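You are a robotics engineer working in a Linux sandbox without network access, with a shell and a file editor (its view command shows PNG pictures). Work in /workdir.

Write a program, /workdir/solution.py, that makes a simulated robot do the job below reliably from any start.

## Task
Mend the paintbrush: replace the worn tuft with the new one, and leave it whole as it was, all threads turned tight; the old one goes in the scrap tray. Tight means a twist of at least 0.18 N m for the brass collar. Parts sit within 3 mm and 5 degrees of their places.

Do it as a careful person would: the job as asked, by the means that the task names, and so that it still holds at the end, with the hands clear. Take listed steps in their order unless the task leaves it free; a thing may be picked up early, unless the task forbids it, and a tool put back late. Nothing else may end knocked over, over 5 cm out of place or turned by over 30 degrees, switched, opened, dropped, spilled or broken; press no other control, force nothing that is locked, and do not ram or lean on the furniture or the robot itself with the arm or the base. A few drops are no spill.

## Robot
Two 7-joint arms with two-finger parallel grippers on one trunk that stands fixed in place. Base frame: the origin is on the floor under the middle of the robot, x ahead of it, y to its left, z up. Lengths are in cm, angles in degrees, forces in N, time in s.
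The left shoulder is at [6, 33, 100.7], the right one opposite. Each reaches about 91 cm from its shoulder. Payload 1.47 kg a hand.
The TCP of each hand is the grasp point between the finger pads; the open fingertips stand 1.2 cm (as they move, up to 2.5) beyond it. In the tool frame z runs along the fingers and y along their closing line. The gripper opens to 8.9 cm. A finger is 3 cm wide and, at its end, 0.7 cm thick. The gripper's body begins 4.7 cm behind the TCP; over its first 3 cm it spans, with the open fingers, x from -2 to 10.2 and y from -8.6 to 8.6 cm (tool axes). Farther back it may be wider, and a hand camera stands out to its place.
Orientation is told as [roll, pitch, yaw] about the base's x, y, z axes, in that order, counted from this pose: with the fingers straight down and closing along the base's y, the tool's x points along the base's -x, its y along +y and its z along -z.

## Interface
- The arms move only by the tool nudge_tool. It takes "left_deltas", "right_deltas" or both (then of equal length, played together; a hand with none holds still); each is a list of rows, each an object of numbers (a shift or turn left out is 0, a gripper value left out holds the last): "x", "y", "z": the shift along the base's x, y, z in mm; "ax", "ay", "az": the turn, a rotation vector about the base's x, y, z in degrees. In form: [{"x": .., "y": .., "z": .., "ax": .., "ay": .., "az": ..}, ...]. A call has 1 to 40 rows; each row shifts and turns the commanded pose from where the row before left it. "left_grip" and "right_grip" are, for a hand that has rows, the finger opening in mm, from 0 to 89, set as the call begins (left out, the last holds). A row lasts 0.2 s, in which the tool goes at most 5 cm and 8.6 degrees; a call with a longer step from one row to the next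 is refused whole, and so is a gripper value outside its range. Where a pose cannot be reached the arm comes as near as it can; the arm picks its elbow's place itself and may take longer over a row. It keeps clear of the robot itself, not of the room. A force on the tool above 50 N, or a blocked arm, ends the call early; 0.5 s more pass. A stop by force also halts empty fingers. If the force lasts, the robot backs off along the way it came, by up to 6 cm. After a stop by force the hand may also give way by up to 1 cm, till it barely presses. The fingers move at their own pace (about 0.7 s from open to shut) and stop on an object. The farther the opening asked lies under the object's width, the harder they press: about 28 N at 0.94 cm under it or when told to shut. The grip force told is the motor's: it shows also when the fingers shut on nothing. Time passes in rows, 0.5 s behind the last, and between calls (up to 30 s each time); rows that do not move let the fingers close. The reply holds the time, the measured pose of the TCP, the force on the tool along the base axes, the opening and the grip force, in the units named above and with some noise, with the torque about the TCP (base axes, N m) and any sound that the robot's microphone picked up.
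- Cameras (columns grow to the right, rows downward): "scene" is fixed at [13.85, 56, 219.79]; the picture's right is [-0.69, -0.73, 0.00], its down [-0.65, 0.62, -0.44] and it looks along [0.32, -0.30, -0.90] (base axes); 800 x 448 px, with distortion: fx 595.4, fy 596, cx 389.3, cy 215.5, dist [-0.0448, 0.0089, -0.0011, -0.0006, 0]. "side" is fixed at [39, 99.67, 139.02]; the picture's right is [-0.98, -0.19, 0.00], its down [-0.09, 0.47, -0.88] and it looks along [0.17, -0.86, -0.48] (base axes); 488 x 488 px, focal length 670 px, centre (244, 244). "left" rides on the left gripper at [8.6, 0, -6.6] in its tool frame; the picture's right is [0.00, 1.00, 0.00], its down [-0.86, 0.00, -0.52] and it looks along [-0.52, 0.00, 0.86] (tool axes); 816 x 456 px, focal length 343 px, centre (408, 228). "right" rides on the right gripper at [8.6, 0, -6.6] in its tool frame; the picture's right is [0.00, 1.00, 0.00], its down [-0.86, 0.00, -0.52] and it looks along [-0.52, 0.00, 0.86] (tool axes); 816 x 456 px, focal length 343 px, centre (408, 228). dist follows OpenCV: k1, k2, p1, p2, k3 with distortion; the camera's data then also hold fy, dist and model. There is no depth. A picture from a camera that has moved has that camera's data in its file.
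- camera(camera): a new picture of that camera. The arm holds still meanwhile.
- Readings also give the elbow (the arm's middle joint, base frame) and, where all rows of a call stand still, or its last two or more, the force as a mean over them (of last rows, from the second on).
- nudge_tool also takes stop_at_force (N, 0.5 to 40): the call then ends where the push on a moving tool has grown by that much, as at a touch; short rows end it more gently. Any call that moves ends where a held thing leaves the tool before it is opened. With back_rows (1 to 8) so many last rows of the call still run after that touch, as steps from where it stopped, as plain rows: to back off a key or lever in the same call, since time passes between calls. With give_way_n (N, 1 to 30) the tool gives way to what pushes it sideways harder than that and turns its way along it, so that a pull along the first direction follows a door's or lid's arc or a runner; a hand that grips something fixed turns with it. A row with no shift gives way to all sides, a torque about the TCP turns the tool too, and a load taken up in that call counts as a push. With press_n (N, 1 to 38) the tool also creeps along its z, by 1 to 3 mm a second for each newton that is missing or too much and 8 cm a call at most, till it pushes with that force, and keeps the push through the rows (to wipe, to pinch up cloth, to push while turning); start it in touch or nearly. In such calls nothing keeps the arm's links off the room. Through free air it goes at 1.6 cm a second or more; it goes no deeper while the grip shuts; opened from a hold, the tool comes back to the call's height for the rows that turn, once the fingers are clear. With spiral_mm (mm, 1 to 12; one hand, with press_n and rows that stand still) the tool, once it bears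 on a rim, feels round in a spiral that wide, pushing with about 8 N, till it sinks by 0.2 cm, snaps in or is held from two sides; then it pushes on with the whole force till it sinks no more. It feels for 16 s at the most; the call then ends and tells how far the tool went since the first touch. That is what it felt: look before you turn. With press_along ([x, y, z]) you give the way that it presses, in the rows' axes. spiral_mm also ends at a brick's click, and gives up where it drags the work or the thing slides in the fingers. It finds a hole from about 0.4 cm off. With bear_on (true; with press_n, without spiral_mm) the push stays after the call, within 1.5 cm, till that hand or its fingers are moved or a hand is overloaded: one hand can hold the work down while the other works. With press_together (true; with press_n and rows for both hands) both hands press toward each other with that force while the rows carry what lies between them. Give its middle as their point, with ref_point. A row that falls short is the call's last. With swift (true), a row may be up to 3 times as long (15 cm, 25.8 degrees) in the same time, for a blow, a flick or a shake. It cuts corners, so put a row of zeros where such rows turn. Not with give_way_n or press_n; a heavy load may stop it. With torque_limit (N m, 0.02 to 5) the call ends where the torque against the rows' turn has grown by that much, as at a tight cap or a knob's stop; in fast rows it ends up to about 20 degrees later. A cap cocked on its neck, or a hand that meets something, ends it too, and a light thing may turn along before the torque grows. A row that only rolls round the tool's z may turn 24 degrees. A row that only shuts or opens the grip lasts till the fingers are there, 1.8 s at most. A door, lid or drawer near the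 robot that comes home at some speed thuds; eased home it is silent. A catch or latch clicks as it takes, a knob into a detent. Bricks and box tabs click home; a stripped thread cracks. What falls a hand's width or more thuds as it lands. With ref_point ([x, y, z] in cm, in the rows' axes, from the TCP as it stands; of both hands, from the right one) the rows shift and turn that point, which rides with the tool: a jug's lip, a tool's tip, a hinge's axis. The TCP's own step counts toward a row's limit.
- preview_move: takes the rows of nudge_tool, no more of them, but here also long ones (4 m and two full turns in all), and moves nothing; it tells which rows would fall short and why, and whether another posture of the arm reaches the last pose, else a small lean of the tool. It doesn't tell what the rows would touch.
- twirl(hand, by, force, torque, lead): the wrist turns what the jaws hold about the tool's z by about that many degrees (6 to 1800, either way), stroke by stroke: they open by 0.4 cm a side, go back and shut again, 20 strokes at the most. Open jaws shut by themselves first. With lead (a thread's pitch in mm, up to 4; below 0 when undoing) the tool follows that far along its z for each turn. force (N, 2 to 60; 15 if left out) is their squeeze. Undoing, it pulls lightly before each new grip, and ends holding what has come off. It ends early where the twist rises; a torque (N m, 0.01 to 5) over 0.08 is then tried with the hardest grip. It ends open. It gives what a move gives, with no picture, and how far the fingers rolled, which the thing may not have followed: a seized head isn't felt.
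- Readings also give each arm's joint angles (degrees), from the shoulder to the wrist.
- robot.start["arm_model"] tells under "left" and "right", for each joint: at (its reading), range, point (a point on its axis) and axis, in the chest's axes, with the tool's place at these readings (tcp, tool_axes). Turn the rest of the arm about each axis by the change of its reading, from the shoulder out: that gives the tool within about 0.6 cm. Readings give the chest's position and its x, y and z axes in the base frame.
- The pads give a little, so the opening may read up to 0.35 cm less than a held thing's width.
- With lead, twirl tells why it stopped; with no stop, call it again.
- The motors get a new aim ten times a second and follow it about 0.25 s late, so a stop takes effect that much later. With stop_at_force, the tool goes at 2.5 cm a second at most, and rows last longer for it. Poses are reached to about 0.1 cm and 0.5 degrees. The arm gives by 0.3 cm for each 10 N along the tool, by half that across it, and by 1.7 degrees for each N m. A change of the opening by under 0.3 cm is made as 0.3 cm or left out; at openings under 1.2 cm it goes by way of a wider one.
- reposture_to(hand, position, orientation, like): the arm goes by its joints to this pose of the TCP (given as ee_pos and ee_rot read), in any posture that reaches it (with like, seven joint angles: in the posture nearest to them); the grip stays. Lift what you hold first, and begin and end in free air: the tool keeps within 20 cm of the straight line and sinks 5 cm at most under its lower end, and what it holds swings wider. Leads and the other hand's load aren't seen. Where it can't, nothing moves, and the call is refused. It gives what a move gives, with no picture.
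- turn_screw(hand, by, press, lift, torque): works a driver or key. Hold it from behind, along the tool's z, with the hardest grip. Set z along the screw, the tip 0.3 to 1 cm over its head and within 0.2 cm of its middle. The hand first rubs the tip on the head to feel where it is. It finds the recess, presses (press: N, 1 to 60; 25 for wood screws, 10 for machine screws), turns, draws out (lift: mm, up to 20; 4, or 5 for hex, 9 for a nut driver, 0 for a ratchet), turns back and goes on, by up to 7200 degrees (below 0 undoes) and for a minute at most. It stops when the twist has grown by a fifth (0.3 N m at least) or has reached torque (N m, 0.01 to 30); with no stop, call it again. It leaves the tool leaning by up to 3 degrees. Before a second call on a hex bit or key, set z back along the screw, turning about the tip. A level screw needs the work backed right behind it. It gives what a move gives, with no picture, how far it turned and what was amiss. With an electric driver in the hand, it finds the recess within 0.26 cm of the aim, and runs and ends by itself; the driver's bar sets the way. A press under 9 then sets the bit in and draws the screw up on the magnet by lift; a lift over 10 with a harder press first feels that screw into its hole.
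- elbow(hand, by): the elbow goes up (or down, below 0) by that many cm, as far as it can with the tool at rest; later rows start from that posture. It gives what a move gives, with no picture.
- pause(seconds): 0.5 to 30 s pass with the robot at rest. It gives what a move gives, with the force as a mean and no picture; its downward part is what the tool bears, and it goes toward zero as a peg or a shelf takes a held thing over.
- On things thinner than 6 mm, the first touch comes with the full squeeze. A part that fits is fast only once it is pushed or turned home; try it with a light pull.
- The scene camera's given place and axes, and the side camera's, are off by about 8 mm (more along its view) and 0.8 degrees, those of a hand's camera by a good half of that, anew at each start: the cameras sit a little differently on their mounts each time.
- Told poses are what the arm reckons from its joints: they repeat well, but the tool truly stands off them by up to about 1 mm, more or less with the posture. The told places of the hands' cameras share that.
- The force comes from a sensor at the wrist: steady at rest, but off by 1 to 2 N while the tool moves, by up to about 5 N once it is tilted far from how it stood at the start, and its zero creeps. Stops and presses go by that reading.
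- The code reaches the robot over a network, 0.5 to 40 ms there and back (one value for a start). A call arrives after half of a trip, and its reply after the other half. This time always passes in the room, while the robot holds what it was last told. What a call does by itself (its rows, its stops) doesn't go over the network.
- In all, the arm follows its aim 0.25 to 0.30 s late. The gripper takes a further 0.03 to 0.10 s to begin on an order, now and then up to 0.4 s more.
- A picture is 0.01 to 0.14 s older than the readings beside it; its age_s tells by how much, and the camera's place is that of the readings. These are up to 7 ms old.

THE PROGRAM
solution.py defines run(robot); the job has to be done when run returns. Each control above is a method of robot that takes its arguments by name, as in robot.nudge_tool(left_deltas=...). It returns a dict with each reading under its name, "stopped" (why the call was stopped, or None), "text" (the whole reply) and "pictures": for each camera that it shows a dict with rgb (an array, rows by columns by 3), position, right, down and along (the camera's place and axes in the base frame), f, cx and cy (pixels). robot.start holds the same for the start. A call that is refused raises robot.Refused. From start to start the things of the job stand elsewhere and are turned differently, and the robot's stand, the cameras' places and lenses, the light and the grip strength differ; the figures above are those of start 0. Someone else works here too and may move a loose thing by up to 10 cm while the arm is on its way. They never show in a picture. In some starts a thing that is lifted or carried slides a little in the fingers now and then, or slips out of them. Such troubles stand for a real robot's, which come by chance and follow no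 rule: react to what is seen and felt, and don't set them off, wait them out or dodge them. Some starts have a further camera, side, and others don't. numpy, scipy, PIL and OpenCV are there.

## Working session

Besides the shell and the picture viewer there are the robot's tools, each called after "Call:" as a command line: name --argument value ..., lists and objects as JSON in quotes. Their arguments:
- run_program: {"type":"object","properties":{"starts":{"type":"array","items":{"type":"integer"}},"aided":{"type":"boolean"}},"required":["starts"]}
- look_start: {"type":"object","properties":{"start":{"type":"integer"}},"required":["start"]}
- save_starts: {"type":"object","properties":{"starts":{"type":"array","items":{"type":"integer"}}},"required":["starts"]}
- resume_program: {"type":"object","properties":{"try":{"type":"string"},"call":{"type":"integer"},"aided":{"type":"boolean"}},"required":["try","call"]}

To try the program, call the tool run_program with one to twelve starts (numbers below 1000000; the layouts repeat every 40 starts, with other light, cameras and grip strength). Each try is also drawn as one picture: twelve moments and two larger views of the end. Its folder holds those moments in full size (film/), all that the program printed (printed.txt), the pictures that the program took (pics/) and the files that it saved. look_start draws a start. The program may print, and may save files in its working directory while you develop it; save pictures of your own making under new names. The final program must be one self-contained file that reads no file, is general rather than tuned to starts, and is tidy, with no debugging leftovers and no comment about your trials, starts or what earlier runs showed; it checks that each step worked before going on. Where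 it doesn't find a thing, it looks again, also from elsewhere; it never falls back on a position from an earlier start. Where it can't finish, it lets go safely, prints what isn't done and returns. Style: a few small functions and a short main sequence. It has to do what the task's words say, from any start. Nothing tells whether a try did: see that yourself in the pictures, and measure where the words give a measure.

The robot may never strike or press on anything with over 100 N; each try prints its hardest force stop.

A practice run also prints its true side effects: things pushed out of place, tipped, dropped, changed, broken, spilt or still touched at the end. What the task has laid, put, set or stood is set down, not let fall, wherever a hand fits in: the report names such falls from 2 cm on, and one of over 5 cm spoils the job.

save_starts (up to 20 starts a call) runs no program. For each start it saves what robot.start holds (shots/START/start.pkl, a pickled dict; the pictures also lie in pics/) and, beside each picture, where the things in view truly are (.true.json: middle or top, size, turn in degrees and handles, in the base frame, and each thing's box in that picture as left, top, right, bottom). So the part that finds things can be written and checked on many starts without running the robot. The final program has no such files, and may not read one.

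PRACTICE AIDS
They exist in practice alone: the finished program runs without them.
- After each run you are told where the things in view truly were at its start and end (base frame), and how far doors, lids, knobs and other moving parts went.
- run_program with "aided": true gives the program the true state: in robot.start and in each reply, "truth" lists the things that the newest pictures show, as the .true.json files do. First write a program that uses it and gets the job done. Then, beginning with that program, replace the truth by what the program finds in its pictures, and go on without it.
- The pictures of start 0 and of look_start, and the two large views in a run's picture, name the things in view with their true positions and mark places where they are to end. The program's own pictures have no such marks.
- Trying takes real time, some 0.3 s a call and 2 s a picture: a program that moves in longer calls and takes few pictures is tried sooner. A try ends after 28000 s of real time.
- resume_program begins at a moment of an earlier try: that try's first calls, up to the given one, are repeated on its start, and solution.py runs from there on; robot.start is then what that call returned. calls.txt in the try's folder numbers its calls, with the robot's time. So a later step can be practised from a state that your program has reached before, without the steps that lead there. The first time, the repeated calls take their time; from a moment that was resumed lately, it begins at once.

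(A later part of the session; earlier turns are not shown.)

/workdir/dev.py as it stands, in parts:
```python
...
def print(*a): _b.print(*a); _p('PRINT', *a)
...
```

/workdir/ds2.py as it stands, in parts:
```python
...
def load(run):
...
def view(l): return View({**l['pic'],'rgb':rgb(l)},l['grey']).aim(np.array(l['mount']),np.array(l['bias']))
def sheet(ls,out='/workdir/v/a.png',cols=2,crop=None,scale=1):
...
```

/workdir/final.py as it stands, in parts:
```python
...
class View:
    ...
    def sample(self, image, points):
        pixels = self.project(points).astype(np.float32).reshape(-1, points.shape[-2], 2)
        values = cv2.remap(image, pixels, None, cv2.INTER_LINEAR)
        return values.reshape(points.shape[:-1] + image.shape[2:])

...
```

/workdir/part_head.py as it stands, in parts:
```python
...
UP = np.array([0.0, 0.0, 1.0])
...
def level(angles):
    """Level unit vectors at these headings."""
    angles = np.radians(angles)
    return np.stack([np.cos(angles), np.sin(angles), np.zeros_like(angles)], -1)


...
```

```bash
cd /workdir && cat part_hand.py
```

```text
# ---------------------------------------------------------------- moving

def attitude(yaw, tilt=0.0):
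    """The tool's rotation: fingers down, leant by tilt about their closing line, turned by yaw."""
    return Rotation.from_euler("yz", [180 + tilt, yaw], degrees=True)


def tip_reach(gap):
    """How far the fingertips stand beyond the TCP at this opening."""
    return np.sqrt(5.5 ** 2 - (gap / 2 - 0.9) ** 2) - 3.0


def hand_points(gap):
    """Points on the fingers, the gripper's body and the camera, in the tool frame."""
    finger = (0, tip_reach(gap)), (0.8, tip_reach(gap)), (0, 0), (1.5, 0), (3.2, -1.5), (4.2, -3), (4.2, -4.7)
    fingers = [(x, side * (gap / 2 + y), z) for side in (1, -1) for x in (-1.3, 1.3) for y, z in finger]
    body = grid([-3.8, 0, 3.8], np.linspace(-5.5, 5.5, 5), [-7, -12, -20])
    camera = grid([5.5, 8, 10.4], [-2.4, 0, 2.4], [-4.7, -9])
    return np.concatenate([fingers, body, camera])


def travel(place, tilt=0.0):
    """The TCP's position over a place at which the hand and its load pass over the brush."""
    below = -attitude(0, tilt).apply(hand_points(2.0))[:, 2].min()
    return np.array([place[0], place[1], TABLE + 19.2 + below])


class Hand:
    def __init__(self, robot, side):
        self.robot, self.side = robot, side
        self.sign = 1 if side == "left" else -1
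        self.shoulder = np.array([6.0, 33.0 * self.sign, 100.7])
        self.reply = robot.start
        self.yaw, self.tilt = 0.0, 0.0
        self.mount, self.bias, self.grey = np.zeros(6), np.zeros(3), None
        self.calibrated = self.resting = False

    def read(self, key):
        return np.array(self.reply[f"{self.side}_{key}"], float)

    @property
    def pos(self):
        return self.read("ee_pos") - self.bias

    @property
    def rot(self):
        return Rotation.from_euler("xyz", self.read("ee_rot"), degrees=True) * attitude(0)

    def yaws(self, place):
        """The yaws that the wrist can take over this place, from one of its stops to the other."""
        x, y = place[:2] - self.shoulder[:2]
        return np.degrees(np.arctan2(y, x)) + self.sign * np.arange(30, 331, 10)

    def angles(self):
        """Measured yaw, counted within the wrist's range, and tilt."""
        _, closing, along = self.rot.as_matrix().T
        yaw = np.degrees(np.arctan2(-closing[0], closing[1]))
        middle = self.yaws(self.pos).mean()
        tilt = np.degrees(np.arctan2(-along @ level(yaw), -along[2]))
        return np.array([(yaw - middle + 180) % 360 + middle - 180, tilt])

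    def reaches(self, pos, yaw=0.0, tilt=0.0):
        along = attitude(yaw, tilt).apply(UP)
        flange = pos - 24.7 * along - self.shoulder
        axial = flange @ along
        return np.hypot(axial, np.linalg.norm(flange - axial * along) - 7.6) < 63.3

    def within_reach(self, place):
        """The travel position nearest to the place that the upright hand reaches."""
        pos = travel(place)
        while not self.reaches(pos):
            pos[:2] += 0.5 * unit(self.shoulder[:2] - pos[:2])
        return pos

    def play(self, rows, gap=None, **options):
        """Run rows of shift (cm) and turn; returns why they were stopped, if they were."""
        if gap is not None:
            options[f"{self.side}_grip"] = float(10 * gap)
        rows = [dict(zip(("x", "y", "z", "ax", "ay", "az"), map(float, row)))
                for row in np.multiply(rows, [10, 10, 10, 1, 1, 1])]
        self.resting = False
        for first in range(0, len(rows), 40):
            self.reply = self.robot.nudge_tool(**{f"{self.side}_deltas": rows[first:first + 40]}, **options)
            if self.reply["stopped"]:
                break
        return self.reply["stopped"]

    def move(self, pos, yaw=None, tilt=None, pace=2.5, **options):
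        """Go straight to a pose, pace cm a row; returns why the move was stopped, if it was."""
        self.yaw = self.yaw if yaw is None else yaw
        self.tilt = self.tilt if tilt is None else tilt
        start, shift = self.angles(), pos - self.pos
        count = int(max(np.linalg.norm(shift) / pace, np.hypot(*(start - [self.yaw, self.tilt])) / 7.5)) + 1
        way = [self.rot] + [attitude(*step) for step in np.linspace(start, [self.yaw, self.tilt], count + 1)[1:]]
        rows = [[*shift / count, *(after * before.inv()).as_rotvec(degrees=True)]
                for before, after in zip(way, way[1:])]
        return self.play(rows, **options)

    def go(self, pos, yaw=None, tilt=None, within=0.06, **options):
        """Move through free air and correct until the hand is there."""
        for _ in range(3):
            stopped = self.move(pos, yaw, tilt, **options)
            if stopped:
                raise Setback(f"the {self.side} hand was {stopped}")
            error = np.linalg.norm(self.pos - pos)
            if error < within:
                return
        if error > 0.5:
            raise Setback(f"the {self.side} hand doesn't reach {np.round(pos, 1)}")

    def rise(self):
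        """Go straight up to the travel height."""
        pos = travel(self.pos, self.tilt)
        if self.pos[2] < pos[2] - 0.5:
            self.move(pos, pace=1.5)

    def spin(self, angle, rise=0.0, pace=20, **options):
        """Roll the upright hand; returns why it was stopped, if it was."""
        count = int(abs(angle) / pace) + 1
        stopped = self.play([[0, 0, rise / count, 0, 0, angle / count]] * count, **options)
        self.yaw = self.angles()[0]
        return stopped

    def wait(self, rows=3, gap=None):
        self.play([[0] * 6] * rows, gap)

    def holds(self, part):
        return abs(self.read("finger_gap") - part.width) < 0.35 and self.read("gripper_force") > 8

    def grip(self, part):
        self.wait(1, part.width - 1.0)
        if not self.holds(part):
            raise Setback(f"the {part.name} is not between the fingers")

    def release(self, part):
        self.wait(1, part.width + 1.6)

    def let_go(self):
        """If something is still gripped, set it down on what lies below and open."""
        if self.read("gripper_force") > 8:
            self.move(np.array([*self.pos[:2], TABLE + 2.0]), pace=0.45, stop_at_force=3)
            self.wait(4, min(self.read("finger_gap") + 1.6, 8.9))

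    def look(self):
        view = View(self.robot.camera(camera=self.side)["pictures"][self.side], self.grey)
        self.grey = view.grey
        return view.aim(self.mount, self.bias)

    def unfold(self):
        """Take a posture from which the whole workplace is reached without a flip of the arm."""
        self.yaw, self.tilt = 20.0 * self.sign, 0.0
        self.reply = self.robot.reposture_to(
            hand=self.side, position=[50.0, 24.0 * self.sign, 104.0], orientation=[0.0, 0.0, self.yaw],
            like=[35, 15, -10, 95, 5, 70, -140])

    def rest(self):
        if not self.resting:
            self.rise()
            self.move(np.array([50.0, 50.0 * self.sign, 103.0]), 60.0 * self.sign, 0.0, pace=4.0)
            self.resting = True
```

```bash
cd /workdir && cat part_bench.py
```

```text
# ---------------------------------------------------------------- the workplace

Pose = namedtuple("Pose", "foot axis")
Grasp = namedtuple("Grasp", "hand tilt yaw")


class Bench:
    """The two hands, and what has been seen of the workplace."""

    def __init__(self, robot):
        self.hands = Hand(robot, "left"), Hand(robot, "right")
        self.main = self.block = self.tray = self.leaflet = None
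        self.views = []  # pictures of the untouched workplace
        self.poses = {}  # where each part was last seen
        self.taken = []  # parking spots that turned out to be taken

    def use(self, hand):
        """Make room for this hand, and calibrate its camera the first time."""
        for other in self.hands:
            if other is not hand:
                other.rest()
        hand.rise()
        if not hand.calibrated:
            self.calibrate(hand)
        return hand

    def calibrate(self, hand):
        views = []
        for turn, back in ((0, 4), (7, 8), (14, 3), (21, 6), (3, 9), (10, 4), (17, 8), (25, 4)):
            yaw = hand.yaws(self.block)[turn]
            pos = hand.within_reach(self.block - back * level(yaw))
            hand.go(pos, hand.yaws(pos)[turn], 0.0, within=0.5, gap=8.9)
            views.append(hand.look())
            found = len(views) >= 4 and calibrate(views, self.block)
            if found:
                break
        else:
            raise Failure("the screws of the block are not seen")
        hand.mount, block = found
        if hand is self.main:
            self.block = block
        hand.bias, hand.calibrated = block - self.block, True
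        self.views += [view.aim(hand.mount, hand.bias) for view in views]

    def sweep(self, near):
        """Fresh pictures of the workplace from ever other places, those round `near` first."""
        places = self.block + grid([-9, 3], [-18, 0, 18], [0])
        places = sorted(places, key=lambda place: np.linalg.norm(place - near))
        for place in [near, *places]:
            hand = self.main
            if np.linalg.norm(hand.within_reach(place) - travel(place)) > 8:
                hand = min(self.hands, key=lambda each: np.linalg.norm(each.shoulder - place))
            pos = self.use(hand).within_reach(place)
            for turn in (0, 12):
                hand.go(pos, hand.yaws(pos)[turn], 0.0, within=0.5, gap=8.9)
                yield hand.look()

    def seat(self, part):
        return self.block + part.seat * UP

    def on_brush(self, foot):
        return np.linalg.norm((foot - self.block)[:2]) < 1.5 and foot[2] > TABLE + 8

    def in_tray(self, places, margin=0.0):
        middle, heading = self.tray
        local = (places - middle) @ level(np.array([heading, heading + 90])).T
        return (np.abs(local) < TRAY[:2] - margin).all(-1)

    def floor(self, places):
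        """These places, each at the height of what lies under it: table, tray or block."""
        on_block = (np.abs(places - self.block)[..., :2] < BLOCK[:2]).all(-1)
        height = TABLE + np.maximum(on_block * BLOCK[2], self.in_tray(places) * TRAY_FLOOR)
        return places * (1 - UP) + height[..., None] * UP

    def clearance(self, points, part, brush=True):
        """Distance of each point from the nearest thing other than this part."""
        middle, heading = self.tray
        rim = [spot for spot in grid(np.linspace(-1, 1, 7), np.linspace(-1, 1, 7)) if max(abs(spot)) == 1]
        posts = [(middle + (spot * TRAY[:2]) @ level(np.array([heading, heading + 90])), 0.5, TRAY[2]) for spot in rim]
        posts += [(self.block + spot, 2.3, BLOCK[2]) for spot in grid([-1.9, 1.9], [-2.9, 0, 2.9], [0])]
        posts += [(self.block, 2.3, 18.0)] * brush
        for other, (foot, axis) in self.poses.items():
            if other is not part and not self.on_brush(foot):
                radius = other.bodies[0][0]
                posts += [(end, radius, end[2] - TABLE + radius * (1 - abs(axis[2])))
                          for end in np.linspace(foot, foot + other.height * axis, 3)]
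        places, radii, heights = map(np.array, zip(*posts))
        beside = np.linalg.norm(points[..., None, :2] - places[:, :2], axis=-1) - radii
        above = points[..., None, 2] - TABLE - heights
        foot, back = self.leaflet
        before_leaflet = (foot - points) @ (0.88 * back - 0.47 * UP)
        return np.minimum(np.maximum(beside, above).min(-1), before_leaflet)


def survey(bench):
    """Find the block, the leaflet, the tray and the new tuft."""
    for hand in sorted(bench.hands, key=lambda each: -each.sign * each.pos[1]):
        hand.unfold()
    bench.block = find_block([hand.look() for hand in bench.hands])
    for hand, other in bench.hands, bench.hands[::-1]:
        for x in 44.0, 54.0:
            if bench.block is None:
                other.rest()
                hand.go(np.array([x, 6.0 * hand.sign, 104.0]), 5.0 * hand.sign, within=0.5, gap=8.9)
                bench.block = find_block([hand.look()])
    if bench.block is None:
        raise Failure("the brush is not found")
    bench.main = min(bench.hands, key=lambda hand: np.linalg.norm(hand.shoulder - bench.block))
    bench.use(bench.main)
    bench.leaflet = find_leaflet(bench.views, bench.block)
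    bench.poses = {part: Pose(bench.seat(part), UP) for part in (WORN, RING, COLLAR, BRIDLE)}
    bench.tray = find_tray(bench.views, bench.block) or search_tray(bench, bench.block)
    bench.poses[NEW] = spot_part(bench, NEW, bench.views) or search(bench, NEW, bench.block)


def search_tray(bench, near):
    for view in bench.sweep(near):
        tray = find_tray([view], bench.block)
        if tray:
            return tray
    raise Failure("the scrap tray is not found")


def spot_part(bench, part, views):
    """Pose of a part that lies about, or None if these pictures don't show it clearly."""
    places = bench.floor(bench.block + grid(np.arange(-22, 20, 0.4), np.arange(-36, 32, 0.4), [0]))
    foot, back = bench.leaflet
    places = places[(foot - places) @ back > 1]
    scores = np.max([colour_score(view, part, places) for view in views], axis=0)
    return Pose(places[scores.argmax()], UP) if scores.max() > 0.45 else None


def seen_at(view, part, guess, reach):
    """Foot of the upright part if the picture shows it within reach of the guess, else None."""
    foot, colour = fit(view, part, guess, reach)
    sharp = edge_score(view, part, foot[None])[0]
    return foot if colour > 0.12 and sharp > 0.45 and colour + sharp > 0.75 else None


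def seated(bench, part):
    """Foot of the part if it is seen upright at its place on the brush, else None."""
    hand = bench.use(bench.main)
    for turn in 0, 8:
        hand.go(travel(bench.block), hand.yaws(bench.block)[turn], 0.0, within=0.5, gap=7.0)
        foot = seen_at(hand.look(), part, bench.seat(part), 0.6)
        if foot is not None and np.linalg.norm(foot - bench.seat(part)) < 0.4:
            return foot
    return None


def search(bench, part, near):
    """Look for a part on the brush, and then all over the workplace."""
    if bench.on_brush(near) and seated(bench, part) is not None:
        return Pose(bench.seat(part), UP)
    for view in bench.sweep(near):
        pose = spot_part(bench, part, [view])
        if pose:
            return pose
    raise Failure(f"the {part.name} is not found")


# ---------------------------------------------------------------- handling

def tcp_for(part, foot, yaw, tilt):
    """Where the TCP is when it grips the upright part."""
    return foot + (part.tips + 1.0) * UP - (tip_reach(part.width) - 1.0) * attitude(yaw, tilt).apply(UP)


def best_yaw(bench, hand, part, foot, tilt):
    """(merit, yaw) of the roomiest grip on the part at this foot; the merit is low if none fits."""
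    options = [(-99.0, 0.0)]
    for turn, yaw in enumerate(hand.yaws(foot)):
        tcp = tcp_for(part, foot, yaw, tilt)
        if hand.reaches(tcp, yaw, tilt) and hand.reaches(travel(tcp, tilt), yaw, tilt):
            points = tcp + attitude(yaw, tilt).apply(hand_points(part.width + 2.0))
            room = bench.clearance(points, part, brush=not bench.on_brush(foot)).min()
            options.append((min(room, 2.0) - 0.02 * turn - 10 * (room < 0.2), yaw))
    return max(options)


def choose_grasp(bench, part, goal):
    """The hand, tilt and yaw that best take the part to the goal, or None."""
    options = []
    for hand in bench.hands:
        for tilt in 0, -12, 12, -24, 24:
            merit, yaw = best_yaw(bench, hand, part, bench.poses[part].foot, tilt)
            merit = min(merit, best_yaw(bench, hand, part, goal, tilt)[0])
            options.append((merit - 0.04 * abs(tilt) - 0.5 * (hand is not bench.main), Grasp(hand, tilt, yaw)))
    merit, grasp = max(options, key=lambda option: option[0])
    return grasp if merit > -5 else None


def parking(bench, part, view=None):
    """A bare spot of the table with room round it, near the brush."""
    spots = bench.block + grid(np.arange(-16, 5), np.arange(-20, 21), [0])
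    spots = spots[[bench.main.reaches(travel(spot)) for spot in spots] & ~bench.in_tray(spots)]
    disc = np.concatenate([radius * level(np.arange(0, 360, 30)) for radius in (1, 2.5, 4)])
    bare = np.max([old.sample(old.mask(GREY), spots[:, None] + disc) for old in bench.views], axis=0)
    merit = (np.minimum(bench.clearance(spots, part), 6.5) - 0.05 * np.linalg.norm(spots - bench.block, axis=1)
             - 20 * (bare < 0.5).mean(-1))
    merit += [all(hand.reaches(travel(spot)) for hand in bench.hands) for spot in spots]
    for taken in bench.taken:
        merit -= 10 * (np.linalg.norm(spots - taken, axis=1) < 8)
    spot = spots[merit.argmax()]
    if view and view.share(GREY, spot + disc[:24]) < 0.7:
        bench.taken.append(spot)
        return parking(bench, part)
    return spot


def scrap_tray(bench, part, view=None):
    """The middle of the tray's floor."""
    if view:
        bench.tray = find_tray([view], bench.block) or bench.tray
    return bench.tray[0] + TRAY_FLOOR * UP


def pick(bench, part, grasp):
    """Look at the part from above and from close by, then grip it."""
    hand, foot = bench.use(grasp.hand), bench.poses[part].foot
    hand.go(travel(tcp_for(part, foot, grasp.yaw, grasp.tilt), grasp.tilt), grasp.yaw, grasp.tilt,
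            within=0.5, gap=part.width + 2.0)
    for hover in [] if bench.on_brush(foot) else [part.height - part.tips + 1.2], [0.0]:
        for height in hover:
            foot = seen_at(hand.look(), part, foot, 1.2)
            if foot is None:
                raise Setback(f"the {part.name} is not where it was")
            bench.poses[part] = Pose(foot, UP)
            tcp = tcp_for(part, foot, grasp.yaw, grasp.tilt) + height * UP
            hand.go(np.array([*tcp[:2], hand.pos[2]]))
            hand.go(tcp, stop_at_force=6)
    hand.grip(part)


def lift(hand, part):
    hand.rise()
    if not hand.holds(part):
        raise Setback(f"the {part.name} slipped out")


def carry(bench, hand, part, foot):
    """Bring the held part over this foot; returns the TCP's position for setting it down."""
    merit, yaw = best_yaw(bench, hand, part, foot, hand.tilt)
    if merit < -5:
        raise Setback(f"there is no room to set the {part.name} down")
    tcp = tcp_for(part, foot, yaw, hand.tilt)
    hand.go(travel(tcp, hand.tilt), yaw)
    return tcp


def lower(hand, part, tcp):
    """Go down until the part touches; returns how far over this TCP position that was."""
    hand.move(np.array([*hand.pos[:2], tcp[2] - 0.5]), pace=0.45, stop_at_force=3)
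    if not hand.holds(part):
        raise Setback(f"the {part.name} slipped out")
    return hand.pos[2] - tcp[2]


def put_down(bench, hand, part, place):
    """Set the held part down where place(bench, part, view) says, and check that it stands there."""
    foot = place(bench, part)
    for _ in range(TRIES):
        tcp = carry(bench, hand, part, foot)
        aimed, foot = foot, place(bench, part, hand.look())
        if np.linalg.norm(foot - aimed) < 1.5:
            break
    if lower(hand, part, tcp) > 1.5:
        raise Setback(f"something is in the way of the {part.name}")
    hand.release(part)
    hand.rise()
    bench.poses[part] = Pose(aimed, UP)
    if seen_at(hand.look(), part, aimed, 1.2) is None:
        raise Setback(f"the {part.name} doesn't stand where it was put")


def put_on(bench, hand, part, foot):
    """Lower the held part on to the brush, feeling round for the way in where it lands on a rim."""
    tcp = carry(bench, hand, part, foot)
    for offset in FEELING:
        hand.go(np.array([*(tcp + offset)[:2], hand.pos[2]]), within=0.04)
        if lower(hand, part, tcp) < part.snag:
            break
        hand.move(hand.pos + 0.4 * UP)
    else:
        raise Setback(f"the {part.name} doesn't go on")
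    hand.release(part)
    hand.rise()
    bench.poses[part] = Pose(foot, UP)


def recover(bench, part):
    """After a setback: park the part if it is still held, clear the hands and find it anew."""
    for hand in bench.hands:
        if not hand.resting:
            if hand.holds(part):
                hand.rise()
                return put_down(bench, hand, part, parking)
            hand.wait(5, 7.0)
            hand.rise()
    bench.poses[part] = search(bench, part, bench.poses[part].foot)


def persist(bench, part, step, *arguments):
    """Do a step with a part; after a setback, find the part again and try anew."""
    for attempt in range(TRIES):
        try:
            if attempt:
                recover(bench, part)
            return step(bench, part, *arguments)
        except Setback as setback:
            print(f"Trying again: {setback}.")
    raise Failure(f"the {part.name} could not be handled")


def take(bench, part, goal):
    """Lift the part with a grip that also suits the goal, by way of a parking spot if need be."""
    grasp = choose_grasp(bench, part, goal)
    if grasp is None:
        relay = choose_grasp(bench, part, parking(bench, part))
        if relay is None:
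            raise Failure(f"the {part.name} is out of reach")
        pick(bench, part, relay)
        lift(relay.hand, part)
        put_down(bench, relay.hand, part, parking)
        grasp = choose_grasp(bench, part, goal)
        if grasp is None:
            raise Failure(f"the {part.name} cannot be brought to its place")
    pick(bench, part, grasp)
    lift(grasp.hand, part)
    return grasp.hand


# ---------------------------------------------------------------- the steps of the job

def remove(bench, part, place):
    """Take a loose part off the brush and set it down."""
    put_down(bench, take(bench, part, place(bench, part)), part, place)


def mount(bench, part, support):
    """Put a part on the brush, centred on the one that it goes on, and check that it sits."""
    if not bench.on_brush(bench.poses[part].foot):
        axis = seated(bench, support)
        if axis is None:
            raise Failure(f"the {support.name} is not in its place")
        foot = np.array([*axis[:2], bench.seat(part)[2] + THREAD * (part is COLLAR)])
        put_on(bench, take(bench, part, foot), part, foot)
    if seated(bench, part) is None:
        raise Setback(f"the {part.name} doesn't sit right")


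def reach_round_collar(bench, height):
    """Bring the open hand round the collar; returns the TCP's position and the ends of a stroke."""
    hand = bench.main
    foot = seated(bench, COLLAR)
    if foot is None:
        raise Setback("the brass collar is not on the brush")
    tcp = tcp_for(COLLAR, (foot + bench.seat(COLLAR)) / 2 + height * UP, 0.0, 0.0)
    hand.go(travel(tcp), gap=COLLAR.width + 2.0)
    hand.go(tcp, stop_at_force=6)
    return tcp, *sorted(hand.yaws(tcp)[[1, 19]])


def regrip(hand, tcp, yaw):
    hand.release(COLLAR)
    hand.spin(yaw - hand.yaw)
    hand.go(tcp, yaw)
    hand.grip(COLLAR)


def unscrew(bench, collar):
    """Undo the collar by half turns until it lifts off alone, and park it."""
    if not bench.on_brush(bench.poses[collar].foot):
        return
    hand = bench.main
    tcp, first, last = reach_round_collar(bench, 0.0)
    for stroke in range(20):
        regrip(hand, tcp + min(stroke * PITCH / 2, THREAD) * UP, first)
        hand.spin(last - first, PITCH / 2, pace=15)
        if stroke >= 7 and stroke % 2 and comes_off(bench, hand):
            lift(hand, collar)
            return put_down(bench, hand, collar, parking)
    hand.release(collar)
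    raise Failure("the brass collar doesn't come off")


def comes_off(bench, hand):
    """Raise the gripped collar a little; unless the ring shows where it was, lower it again."""
    start = hand.pos
    if not hand.move(start + 2.5 * UP, pace=0.45, stop_at_force=7):
        view = hand.look()
        near_side = bench.seat(RING) + 0.4 * UP + 1.75 * level(hand.yaw + 180 + np.arange(-45, 46, 5))
        if view.share(IVORY, near_side) > 0.3:
            return True
    hand.move(start, pace=0.45, stop_at_force=10)
    return False


def tighten(bench, collar):
    """Screw the collar down by half turns, and end with small steps up to a firm twist."""
    mount(bench, collar, RING)
    hand, snug = bench.main, False
    tcp, last, first = reach_round_collar(bench, 0.0)
    for stroke in range(20):
        regrip(hand, tcp + max(THREAD - stroke * PITCH / 2, 0.0) * UP, first)
        if snug and twist_home(hand):
            break
        snug = hand.spin(last - hand.yaw, -PITCH / 2, pace=15 if stroke < 4 else 5, torque_limit=0.12)
    else:
        raise Failure("the brass collar doesn't get tight")
    hand.release(collar)
    hand.rise()


def twist_home(hand):
    """Turn on in small steps; tells whether the twist has come to the one wanted."""
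    for _ in range(25):
        hand.spin(-2.0)
        hand.wait()
        if hand.read("ft_torque")[2] > TWIST:
            return True
    return False


def run(robot):
    bench = Bench(robot)
    steps = [("take off the twine bridle", BRIDLE, remove, parking),
             ("unscrew the brass collar", COLLAR, unscrew),
             ("take off the clamp ring", RING, remove, parking),
             ("put the worn tuft in the scrap tray", WORN, remove, scrap_tray),
             ("set in the new tuft", NEW, mount, CUP),
             ("put back the clamp ring", RING, mount, NEW),
             ("screw on the brass collar", COLLAR, tighten),
             ("put back the twine bridle", BRIDLE, mount, COLLAR)]
    try:
        survey(bench)
        while steps:
            persist(bench, *steps[0][1:])
            steps.pop(0)
        print("The brush is mended.")
    except (Failure, Setback, robot.Refused) as failure:
        print(f"Stopped: {failure}. Not done: {'; '.join(step[0] for step in steps)}.")
    for hand in bench.hands:
        hand.let_go()
        hand.rest()
```

```bash
cd /workdir && cat dev.py brief.py ds2.py; ls runs | tail -40
```

```text
# ======== dev hook (never part of the final program)
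import json as _json, traceback as _tb, functools as _ft, builtins as _b
_DBG = open('debug.txt', 'w'); _LOG = []; _T = {}; _STACK = []; _CLOCK = [0.0]
def _p(*a): _b.print('%6.1f' % _CLOCK[0], '  ' * len(_STACK), *a, file=_DBG, flush=True)
def print(*a): _b.print(*a); _p('PRINT', *a)
def _fmt(x):
    if isinstance(x, Part): return x.name
    if isinstance(x, Hand): return x.side
    if isinstance(x, (Bench, View)): return ''
    if isinstance(x, np.ndarray): return str(np.round(x, 2).tolist()) if x.size < 7 else 'arr'
    if isinstance(x, (tuple, list)): return '(' + ' '.join(map(_fmt, x)) + ')'
    if isinstance(x, (float, np.floating)): return '%.2f' % x
    if callable(x): return x.__name__
    return str(x)[:70]
def _wrap(name, enter=True):
    f = globals()[name]
    @_ft.wraps(f)
    def g(*a, **k):
        if enter: _p('>', name, *map(_fmt, a))
        _STACK.append(name)
        try: r = f(*a, **k)
        finally: _STACK.pop()
        extra = ''
        if name == 'seen_at' or name == 'spot_part':
            t = _T.get(a[1].name.replace('handle', 'paintbrush handle'))
            if t: extra = 'true %s %s tilt %s' % (t['centre'][:2], t['foot_top_z'][0], t['tilt'])
        if name == 'fit': extra = 'edge %.2f' % edge_score(a[0], a[1], r[0][None])[0]
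        if r is not None or not enter: _p('<', name, *([] if enter else map(_fmt, a)), '=', _fmt(r), extra)
        return r
    globals()[name] = g
for _n in _ENTER if '_ENTER' in globals() else 'survey search search_tray pick put_down put_on recover remove mount unscrew tighten stand_up'.split():
    if _n in globals(): _wrap(_n)
for _n in 'find_block calibrate find_tray find_leaflet spot_part seen_at fit choose_grasp lower slide_of comes_off twist_home'.split():
    if _n in globals(): _wrap(_n, False)
class _Spy:
    def __init__(self, robot): self.r = robot; self.start = robot.start; self.Refused = robot.Refused; self.last = robot.start
    def __getattr__(self, name):
        def call(**k):
            if '_inject' in globals(): _inject(self, name, k)
            r = getattr(self.r, name)(**k)
            if 'time_s' in r: _CLOCK[0] = r['time_s']
            if name == 'camera':
                T = {t['name']: t for t in r.get('truth', []) if 'centre' in t}; _T.clear(); _T.update(T); s = k['camera']
                h = [x for x in _BENCH[0].hands if x.side == s][0]
                _LOG.append(dict(tag=' '.join(_STACK), side=s, truth=T, pos=h.pos.tolist(), rot=h.read('ee_rot').tolist(), gap=float(h.read('finger_gap')), mount=h.mount.tolist(), bias=h.bias.tolist(), t=_CLOCK[0]))
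            elif name != 'preview_move':
                self.last = r
                s = 'left' if 'left_deltas' in k or k.get('hand') == 'left' else 'right'
                odd = [l for l in r['text'].split('\n') if not l.startswith(('left', 'right', 'chest', 'time_s', 'stops so far')) and 'as much as was asked' not in l and 'torque grew' not in l]
                if odd: _p('TEXT', [o[:200] for o in odd], r[s + '_ee_pos'], r[s + '_joint angles'])
                if _STACK[-1:] == ['twist_home'] or 'torque_limit' in k and r['stopped']: _p('twist', r[s + '_ft_torque'][2], r[s + '_finger_gap'], r[s + '_ee_rot'][2])
            return r
        return call
_BENCH = []; _init = Bench.__init__
def _init2(self, robot): _init(self, robot); _BENCH[:] = [self]
Bench.__init__ = _init2
_run = run
def run(robot):
    try: _run(_Spy(robot))
    except Exception: _p(_tb.format_exc()); _b.print('CRASH', _tb.format_exc().strip().split('\n')[-1])
    finally: _json.dump(_LOG, open('log.json', 'w'))
import sys,glob,re,numpy as np
for run in sorted(sum([glob.glob(f'runs/{a}*') for a in sys.argv[1:]],[])):
    L=open(run+'/debug.txt').read().split('\n'); out=[]; err=[]; low=[]; tw=[]; sl=[]
    for i,l in enumerate(L):
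        s=re.sub(' +',' ',l).strip()
        if 'PRINT' in l and 'mended' not in l or 'TEXT' in l or 'Error' in l or '= None' in l or '= False' in l: out.append(s[:190])
        m=re.search(r'seen_at.*= \[(.*?), (.*?), (.*?)\] true \[(.*?), (.*?)\] (\S+)',l)
        if m:
            v=list(map(float,m.groups()))
            if abs(v[2]-v[5])<.2: err.append(np.hypot(v[0]-v[3],v[1]-v[4]))
        if '< lower' in l: low.append(s.split()[-1])
        if '< slide_of' in l: sl.append(s.split()[-1])
        if ' twist ' in l: tw.append(s.split()[2])
    gr=[re.search(r'= \((\w)\w+ (\S+)',l).group(1,2) for l in L if 'choose_grasp' in l and 'None' not in l]
    print(run[5:],'end',L[-2][:40].strip(),'| err %.2f'%max(err+[0]),'| low',' '.join(low),'| slide',' '.join(sl),'| tw',len(tw),tw[-1:],'|',' '.join(a+b for a,b in gr))
    for o in out[:14]: print('     ',o)
"""Views of dev runs of the real program."""
import json,glob,os,cv2,numpy as np
exec(open('/workdir/final.py').read())
def load(run):
    run=glob.glob(f'/workdir/runs/{run}')[0]
    L=json.load(open(f'{run}/log.json'))
    fs=[f for f in sorted(glob.glob(f'{run}/pics/*.json')) if ('left' in f or 'right' in f) and not os.path.basename(f).startswith('000') and 'true' not in f]
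    assert len(fs)==len(L),(run,len(fs),len(L))
    grey={}
    for f,l in zip(fs,L):
        l['file']=f[:-5]+'.png'; l['pic']=json.load(open(f)); l['run']=os.path.basename(run)
        if l['side'] not in grey: grey[l['side']]=View({**l['pic'],'rgb':rgb(l)}).grey
        l['grey']=grey[l['side']]
    return L
def rgb(l): return cv2.imread(l['file'])[...,::-1]
def view(l): return View({**l['pic'],'rgb':rgb(l)},l['grey']).aim(np.array(l['mount']),np.array(l['bias']))
def sheet(ls,out='/workdir/v/a.png',cols=2,crop=None,scale=1):
    from mont import mont
    ims=[]
    for l in ls:
        im=cv2.rotate(l['im'] if 'im' in l else cv2.imread(l['file']),cv2.ROTATE_180)
        if crop: im=im[crop[1]:crop[3],crop[0]:crop[2]].copy()
        cv2.putText(im,l['run'][4:]+' %.0f'%l['t'],(3,im.shape[0]-6),0,0.5,(0,255,0),1); ims.append(im)
    mont(ims,out,cols,scale)
013_start13
013_start14
013_start16
013_start37
013_start7
013_start8
013_start9
014_start17
014_start18
014_start19
014_start20
014_start21
014_start22
014_start23
014_start24
014_start25
014_start26
014_start27
014_start28
015_start17
016_start15
016_start16
016_start29
016_start3
016_start31
016_start35
016_start37
016_start38
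017_start38
017_start41
017_start46
017_start48
017_start52
017_start54
017_start59
017_start62
017_start66
017_start70
017_start72
017_start79
```

```bash
cd /workdir && python brief.py 017 && sed -n 1,200p runs/017_start54/debug.txt | cut -c1-190
```

```text
017_start38 end 447.4  PRINT The brush is mended. | err 0.21 | low -0.05 -0.04 -0.04 0.01 0.04 -0.01 -0.04 -0.08 | slide  | tw 19 ['0.36'] | l0 l0 l0 l0 l0 l0 l0
017_start41 end 499.0  PRINT The brush is mended. | err 0.15 | low 0.03 0.32 -0.02 0.11 -0.02 0.04 -0.03 -0.04 | slide  | tw 27 ['0.36'] | l0 l0 l0 r0 l0 l0 l0
017_start46 end 446.2  PRINT The brush is mended. | err 0.24 | low -0.01 -0.00 0.02 0.04 -0.02 -0.08 0.16 0.01 | slide  | tw 13 ['0.35'] | r0 r0 r-12 r0 r0 r0 r0
017_start48 end 475.8  PRINT The brush is mended. | err 0.22 | low 0.00 0.06 -0.03 -0.06 0.82 0.83 0.84 0.03 -0.01 1.32 1.39 -0.06 0.01 | slide  | tw 13 ['0.31'] | r0 r0 r-24 r0 r0 r0 r0
017_start52 end 479.6  PRINT The brush is mended. | err 0.23 | low 0.03 0.06 -0.02 -0.02 -0.01 0.00 -0.03 -0.02 | slide  | tw 27 ['0.35'] | l0 l0 l0 l0 l0 l0 l0 l0
      440.2 < seen_at twine bridle [54.01, -2.05, 74.0] 1.20 = None true [48.5, 5.1] 74.0 tilt 0
      440.2 PRINT Trying again: the twine bridle is not where it was.
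017_start54 end 207.8  PRINT Stopped: the clamp ring is | err 0.12 | low -0.04 0.02 -0.06 | slide  | tw 0 [] | l0 l0 l0 l0
      186.1 < seen_at clamp ring [50.01, -14.91, 74.0] 1.20 = None true [50.0, -14.9] 74.0 tilt 0
      186.1 PRINT Trying again: the clamp ring doesn't stand where it was put.
      189.3 < spot_part clamp ring () = None true [50.0, -14.9] 74.0 tilt 0
      198.9 < seen_at clamp ring [61.01, 31.89, 74.0] 1.20 = None
      198.9 PRINT Trying again: the clamp ring is not where it was.
      204.8 < seen_at clamp ring [51.01, 31.89, 74.0] 1.20 = None
      204.8 PRINT Trying again: the clamp ring is not where it was.
      207.8 < choose_grasp clamp ring [50.01, -14.91, 74.0] = None
      207.8 < choose_grasp clamp ring [50.01, -14.91, 74.0] = None
      207.8 PRINT Stopped: the clamp ring is out of reach. Not done: take off the clamp ring; put the worn tuft in the scrap tray; set in the new tuft; put back the clamp ring; screw on the brass 
017_start59 end 491.8  PRINT The brush is mended. | err 0.17 | low 0.00 0.01 0.05 0.01 0.06 -0.04 1.15 -0.13 -0.05 | slide  | tw 27 ['0.32'] | r0 r0 r-12 r0 r0 r0 r0 r0 r0
      248.0 < seen_at clamp ring [47.03, -20.91, 74.0] 1.20 = None true [47.0, -20.8] 74.0 tilt 0
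      248.0 PRINT Trying again: the clamp ring is not where it was.
      302.1 < seen_at brass collar [52.06, 4.18, 74.0] 1.20 = None true [55.4, 9.0] 74.0 tilt 0
      302.1 PRINT Trying again: the brass collar is not where it was.
017_start62 end 572.2  PRINT The brush is mended. | err 0.24 | low 0.01 0.01 0.07 -0.01 0.82 0.81 0.81 0.80 0.80 0.81 0.81 0.80 0.79 0.80 0.83 0.55 0.80 0.80 0.81 0.80 0.82 0.80 0.80 0.81 0.04 0.00 0.02 0.04 | slide  | tw 25 ['0.34'] | l0 l0 l0 r0 l0 l0 l0
017_start66 end 439.4  PRINT The brush is mended. | err 0.26 | low -0.09 -0.02 -0.02 0.03 0.10 -0.09 0.32 -0.04 | slide  | tw 15 ['0.34'] | r0 r0 r0 r0 r0 r0 r0
017_start70 end 452.0  PRINT The brush is mended. | err 0.18 | low -0.02 0.02 0.05 0.02 0.79 0.04 -0.06 0.90 -0.01 | slide  | tw 13 ['0.32'] | r0 r0 r0 r0 r0 r0 r0
017_start72 end 497.0  PRINT The brush is mended. | err 0.16 | low 0.02 0.04 -0.03 -0.03 0.00 0.01 -0.02 -0.09 | slide  | tw 27 ['0.32'] | l0 l0 l0 r-12 l0 l0 l0
017_start79 end 513.5  PRINT The brush is mended. | err 0.16 | low 0.02 0.01 0.00 0.06 0.03 0.81 0.02 0.08 1.45 0.02 -0.07 | slide  | tw 13 ['0.34'] | l0 l0 l0 r-12 l0 l0 l0 l0
      247.1 PRINT Trying again: the right hand doesn't reach [64.6 1. 95.9].
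   0.0  > survey 
   3.4    < find_block ( ) = [65.5, 2.5, 74.0] 
  16.8    < calibrate (   ) [65.5, 2.5, 74.0] = ([0.0, 0.02, 0.6, -0.0, 0.0, 0.0] [65.01, 1.09, 74.0]) 
  16.8    < find_leaflet (   ) [65.01, 1.09, 74.0] = ([77.19, -0.19, 74.0] [0.99, -0.1, 0.0]) 
  16.8    < find_tray (   ) [65.01, 1.09, 74.0] = ([54.49, 16.56, 74.0] 56.31) 
  16.8    < spot_part  new tuft (   ) = ([58.61, -14.11, 74.0] [0.0, 0.0, 1.0]) true [58.5, -14.4] 74.0 tilt 0
  16.8  > remove  twine bridle parking
  16.8    < choose_grasp  twine bridle [54.01, 1.09, 74.0] = (left 0 1.60) 
  16.8    > pick  twine bridle (left 0 1.60)
  26.2        < fit  twine bridle [65.01, 1.09, 87.0] 1.20 = ([64.94, 1.03, 87.0] 0.61) edge 0.63
  26.2      < seen_at  twine bridle [65.01, 1.09, 87.0] 1.20 = [64.94, 1.03, 87.0] true [65.0, 1.0] 87.0 tilt 0
  34.1    > put_down  left twine bridle parking
  48.2      < lower left twine bridle [54.01, 1.09, 76.81] = -0.04 
  52.5        < fit  twine bridle [54.01, 1.09, 74.0] 1.20 = ([54.13, 1.22, 74.0] 0.58) edge 0.75
  52.5      < seen_at  twine bridle [54.01, 1.09, 74.0] 1.20 = [54.13, 1.22, 74.0] true [54.1, 1.1] 74.0 tilt 0
  52.5  > unscrew  brass collar
  54.3      < fit  brass collar [65.01, 1.09, 84.7] 0.60 = ([64.95, 1.03, 84.7] 0.56) edge 0.69
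  54.3    < seen_at  brass collar [65.01, 1.09, 84.7] 0.60 = [64.95, 1.03, 84.7] true [65.0, 1.0] 84.7 tilt 0
 132.9    < comes_off  left = True 
 134.5    > put_down  left brass collar parking
 150.6      < lower left brass collar [55.01, -6.91, 76.98] = 0.02 
 154.8        < fit  brass collar [55.01, -6.91, 74.0] 1.20 = ([55.04, -6.79, 74.0] 0.80) edge 0.79
 154.8      < seen_at  brass collar [55.01, -6.91, 74.0] 1.20 = [55.04, -6.79, 74.0] true [55.0, -6.9] 74.0 tilt 0
 154.8  > remove  clamp ring parking
 154.8    < choose_grasp  clamp ring [50.01, -14.91, 74.0] = (left 0 1.60) 
 154.8    > pick  clamp ring (left 0 1.60)
 158.4        < fit  clamp ring [65.01, 1.09, 85.7] 1.20 = ([64.99, 1.02, 85.7] 0.74) edge 0.69
 158.4      < seen_at  clamp ring [65.01, 1.09, 85.7] 1.20 = [64.99, 1.02, 85.7] true [65.0, 1.0] 85.7 tilt 0
 167.0    > put_down  left clamp ring parking
 182.0      < lower left clamp ring [50.01, -14.91, 76.58] = -0.06 
 186.1        < fit  clamp ring [50.01, -14.91, 74.0] 1.20 = ([50.12, -14.86, 74.0] 0.09) edge 0.82
 186.1      < seen_at  clamp ring [50.01, -14.91, 74.0] 1.20 = None true [50.0, -14.9] 74.0 tilt 0
 186.1  PRINT Trying again: the clamp ring doesn't stand where it was put.
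 186.1  > recover  clamp ring
 188.0    > search  clamp ring [50.01, -14.91, 74.0]
 189.3      < spot_part  clamp ring () = None true [50.0, -14.9] 74.0 tilt 0
 193.2      < spot_part  clamp ring () = ([61.01, 31.89, 74.0] [0.0, 0.0, 1.0]) true [50.0, -14.9] 74.0 tilt 0
 193.2    < search = ([61.01, 31.89, 74.0] [0.0, 0.0, 1.0]) 
 193.2  > remove  clamp ring parking
 193.2    < choose_grasp  clamp ring [50.01, -14.91, 74.0] = (left 0 28.84) 
 193.2    > pick  clamp ring (left 0 28.84)
 198.9        < fit  clamp ring [61.01, 31.89, 74.0] 1.20 = ([60.32, 31.31, 74.0] 0.29) edge 0.14
 198.9      < seen_at  clamp ring [61.01, 31.89, 74.0] 1.20 = None 
 198.9  PRINT Trying again: the clamp ring is not where it was.
 198.9  > recover  clamp ring
 200.8    > search  clamp ring [61.01, 31.89, 74.0]
 202.1      < spot_part  clamp ring () = ([51.01, 31.89, 74.0] [0.0, 0.0, 1.0]) 
 202.1    < search = ([51.01, 31.89, 74.0] [0.0, 0.0, 1.0]) 
 202.1  > remove  clamp ring parking
 202.1    < choose_grasp  clamp ring [50.01, -14.91, 74.0] = (left 0 48.58) 
 202.1    > pick  clamp ring (left 0 48.58)
 204.8        < fit  clamp ring [51.01, 31.89, 74.0] 1.20 = ([52.23, 31.31, 74.0] 0.30) edge 0.16
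 204.8      < seen_at  clamp ring [51.01, 31.89, 74.0] 1.20 = None 
 204.8  PRINT Trying again: the clamp ring is not where it was.
 204.8  > recover  clamp ring
 206.7    > search  clamp ring [51.01, 31.89, 74.0]
 207.8      < spot_part  clamp ring () = ([79.41, 31.89, 74.0] [0.0, 0.0, 1.0]) 
 207.8    < search = ([79.41, 31.89, 74.0] [0.0, 0.0, 1.0]) 
 207.8  > remove  clamp ring parking
 207.8    < choose_grasp  clamp ring [50.01, -14.91, 74.0] = None 
 207.8    < choose_grasp  clamp ring [50.01, -14.91, 74.0] = None 
 207.8  PRINT Stopped: the clamp ring is out of reach. Not done: take off the clamp ring; put the worn tuft in the scrap tray; set in the new tuft; put back the clamp ring; screw on the bras
```

```bash
cd /workdir && cat > t2.py <<'EOF'
from ds2 import *
A=load('017_start54'); B=load('017_start59')
ls=[l for l in A if 185<l['t']<190][:2]+[l for l in B if 240<l['t']<250][-2:]
for l in ls:
    v=view(l); t=l['truth'].get('clamp ring'); print(l['run'],l['t'],l['tag'],v.grey)
    if t:
        foot=np.array([*t['centre'][:2],74.0])
        for r,z in (1.45,0.9),(2.6,0),(3.5,0):
            f=v.sample(v.features,foot+r*level(np.arange(0,360,30))+z*UP); print(r,np.round(np.median(f,0),3),np.round(f.std(0),3))
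sheet(ls,cols=2,scale=0.8)
EOF
python t2.py
```

```text
017_start54 186.1 remove put_down [125.43373 115.66764 109.63136]
1.45 [ 0.676 -0.049  0.116] [0.012 0.017 0.005]
2.6 [ 0.064 -0.006  0.   ] [0.053 0.003 0.004]
3.5 [ 0.129 -0.007 -0.002] [0.016 0.004 0.003]
017_start54 189.3 recover search [125.43373 115.66764 109.63136]
1.45 [ 0.666 -0.032  0.116] [0.012 0.014 0.003]
2.6 [ 0.04  -0.005 -0.   ] [0.068 0.003 0.003]
3.5 [ 0.116 -0.005 -0.004] [0.016 0.004 0.002]
017_start59 245.0 mount [118.00831 113.88768 110.60754]
017_start59 248.0 mount pick [118.00831 113.88768 110.60754]
1.45 [ 0.728 -0.026  0.093] [0.007 0.008 0.006]
2.6 [ 0.124 -0.004  0.002] [0.055 0.003 0.003]
3.5 [ 0.209 -0.005 -0.   ] [0.027 0.003 0.005]
```

View /workdir/v/a.png

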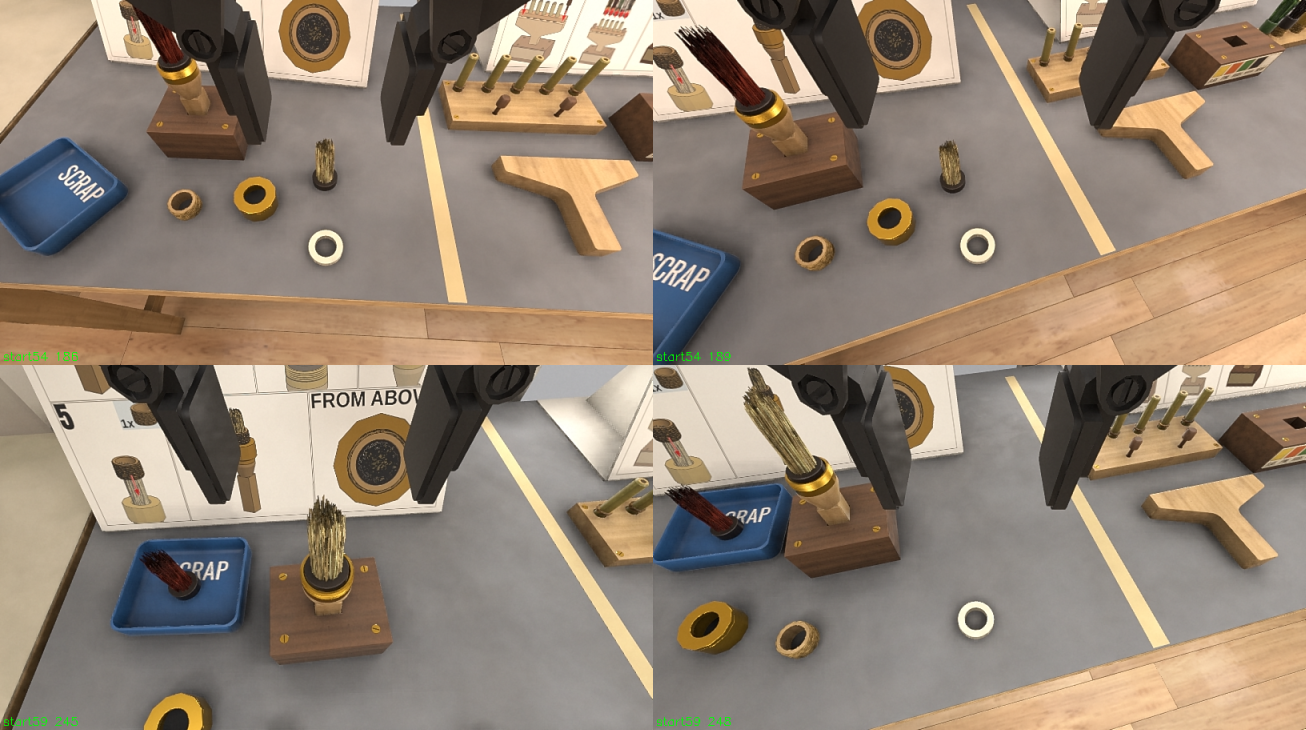

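```bash
cd /workdir && cat > t3.py <<'EOF'
from ds2 import *
import sys
for run in sorted(glob.glob('runs/01[567]*')):
    L=load(os.path.basename(run)); rows=[]
    for l in L:
        t=l['truth'].get('clamp ring')
        if not t or t['tilt']>5: continue
        z=t['foot_top_z'][0]
        if not (abs(z-74)<.1): continue
        foot=np.array([*t['centre'][:2],z])
        if np.linalg.norm((foot-np.array(l['pos']))[:2])>3 or l['gap']<4.5: continue
        v=view(l)
        h=np.degrees(np.arctan2(*(v.origin-foot)[1::-1]))
        top=np.median(v.sample(v.features,foot+1.45*level(np.arange(0,360,30))+0.9*UP),0)
        side=np.median(v.sample(v.features,foot+1.8*level(h+np.arange(-40,41,10))+0.5*UP),0)
        out=np.median(v.sample(v.features,foot+2.8*level(np.arange(0,360,30))),0)
        rows.append((top,side,out))
    if rows: print(run[5:],len(rows),*np.round(np.median(rows,0),2),np.round(v.grey))
EOF
python t3.py
```

```text
015_start17 3 [0.69 0.03 0.12] [0.17 0.04 0.12] [0.08 0.   0.  ] [98. 95. 92.]
016_start15 3 [0.55 0.   0.07] [-0.26  0.03  0.08] [-0.02  0.01  0.  ] [141. 141. 136.]
016_start16 3 [ 0.49 -0.    0.09] [-0.25  0.05  0.1 ] [-0.1 -0.  -0. ] [133. 121. 116.]
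016_start29 3 [0.56 0.04 0.12] [0.1  0.05 0.12] [-0.09  0.    0.  ] [111. 104.  99.]
016_start3 3 [0.67 0.03 0.12] [-0.05  0.04  0.11] [ 0.06  0.   -0.  ] [94. 99. 96.]
016_start31 3 [0.71 0.04 0.11] [-0.08  0.02  0.07] [ 0.04 -0.    0.  ] [89. 87. 74.]
016_start35 3 [0.58 0.05 0.13] [-0.19  0.04  0.11] [-0.1   0.01  0.01] [99. 99. 98.]
016_start37 3 [0.58 0.02 0.09] [0.5  0.02 0.1 ] [-0.04 -0.   -0.01] [107. 106. 105.]
017_start38 3 [0.72 0.03 0.11] [0.56 0.03 0.1 ] [ 0.1  -0.   -0.01] [105. 101.  94.]
017_start41 3 [0.58 0.04 0.12] [-0.05  0.05  0.11] [-0.06  0.   -0.  ] [105. 102.  95.]
017_start46 3 [0.61 0.02 0.11] [-0.22  0.05  0.11] [-0.04  0.01  0.01] [118. 111. 105.]
017_start48 3 [0.68 0.02 0.12] [0.09 0.04 0.11] [ 0.05  0.   -0.01] [111. 103.  96.]
017_start52 3 [0.38 0.02 0.11] [-0.21  0.04  0.12] [-0.23 -0.01 -0.01] [120. 111.  98.]
017_start54 3 [ 0.67 -0.03  0.12] [-0.12  0.02  0.07] [ 0.08 -0.01 -0.  ] [125. 116. 110.]
017_start59 5 [0.67 0.01 0.09] [0.21 0.04 0.11] [ 0.08 -0.    0.  ] [118. 114. 111.]
017_start62 3 [0.6  0.   0.12] [-0.03  0.04  0.12] [-0.03  0.    0.01] [121. 109. 101.]
017_start66 3 [0.76 0.01 0.11] [-0.04  0.02  0.03] [ 0.15 -0.   -0.  ] [110. 101.  90.]
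017_start70 3 [0.63 0.04 0.12] [0.27 0.04 0.11] [ 0.02 -0.   -0.01] [101. 101.  99.]
017_start72 3 [0.52 0.04 0.13] [-0.14  0.04  0.11] [-0.15  0.01  0.01] [109. 108. 106.]
017_start79 3 [0.57 0.01 0.1 ] [-0.02  0.02  0.1 ] [-0.02  0.   -0.  ] [121. 114. 102.]
```

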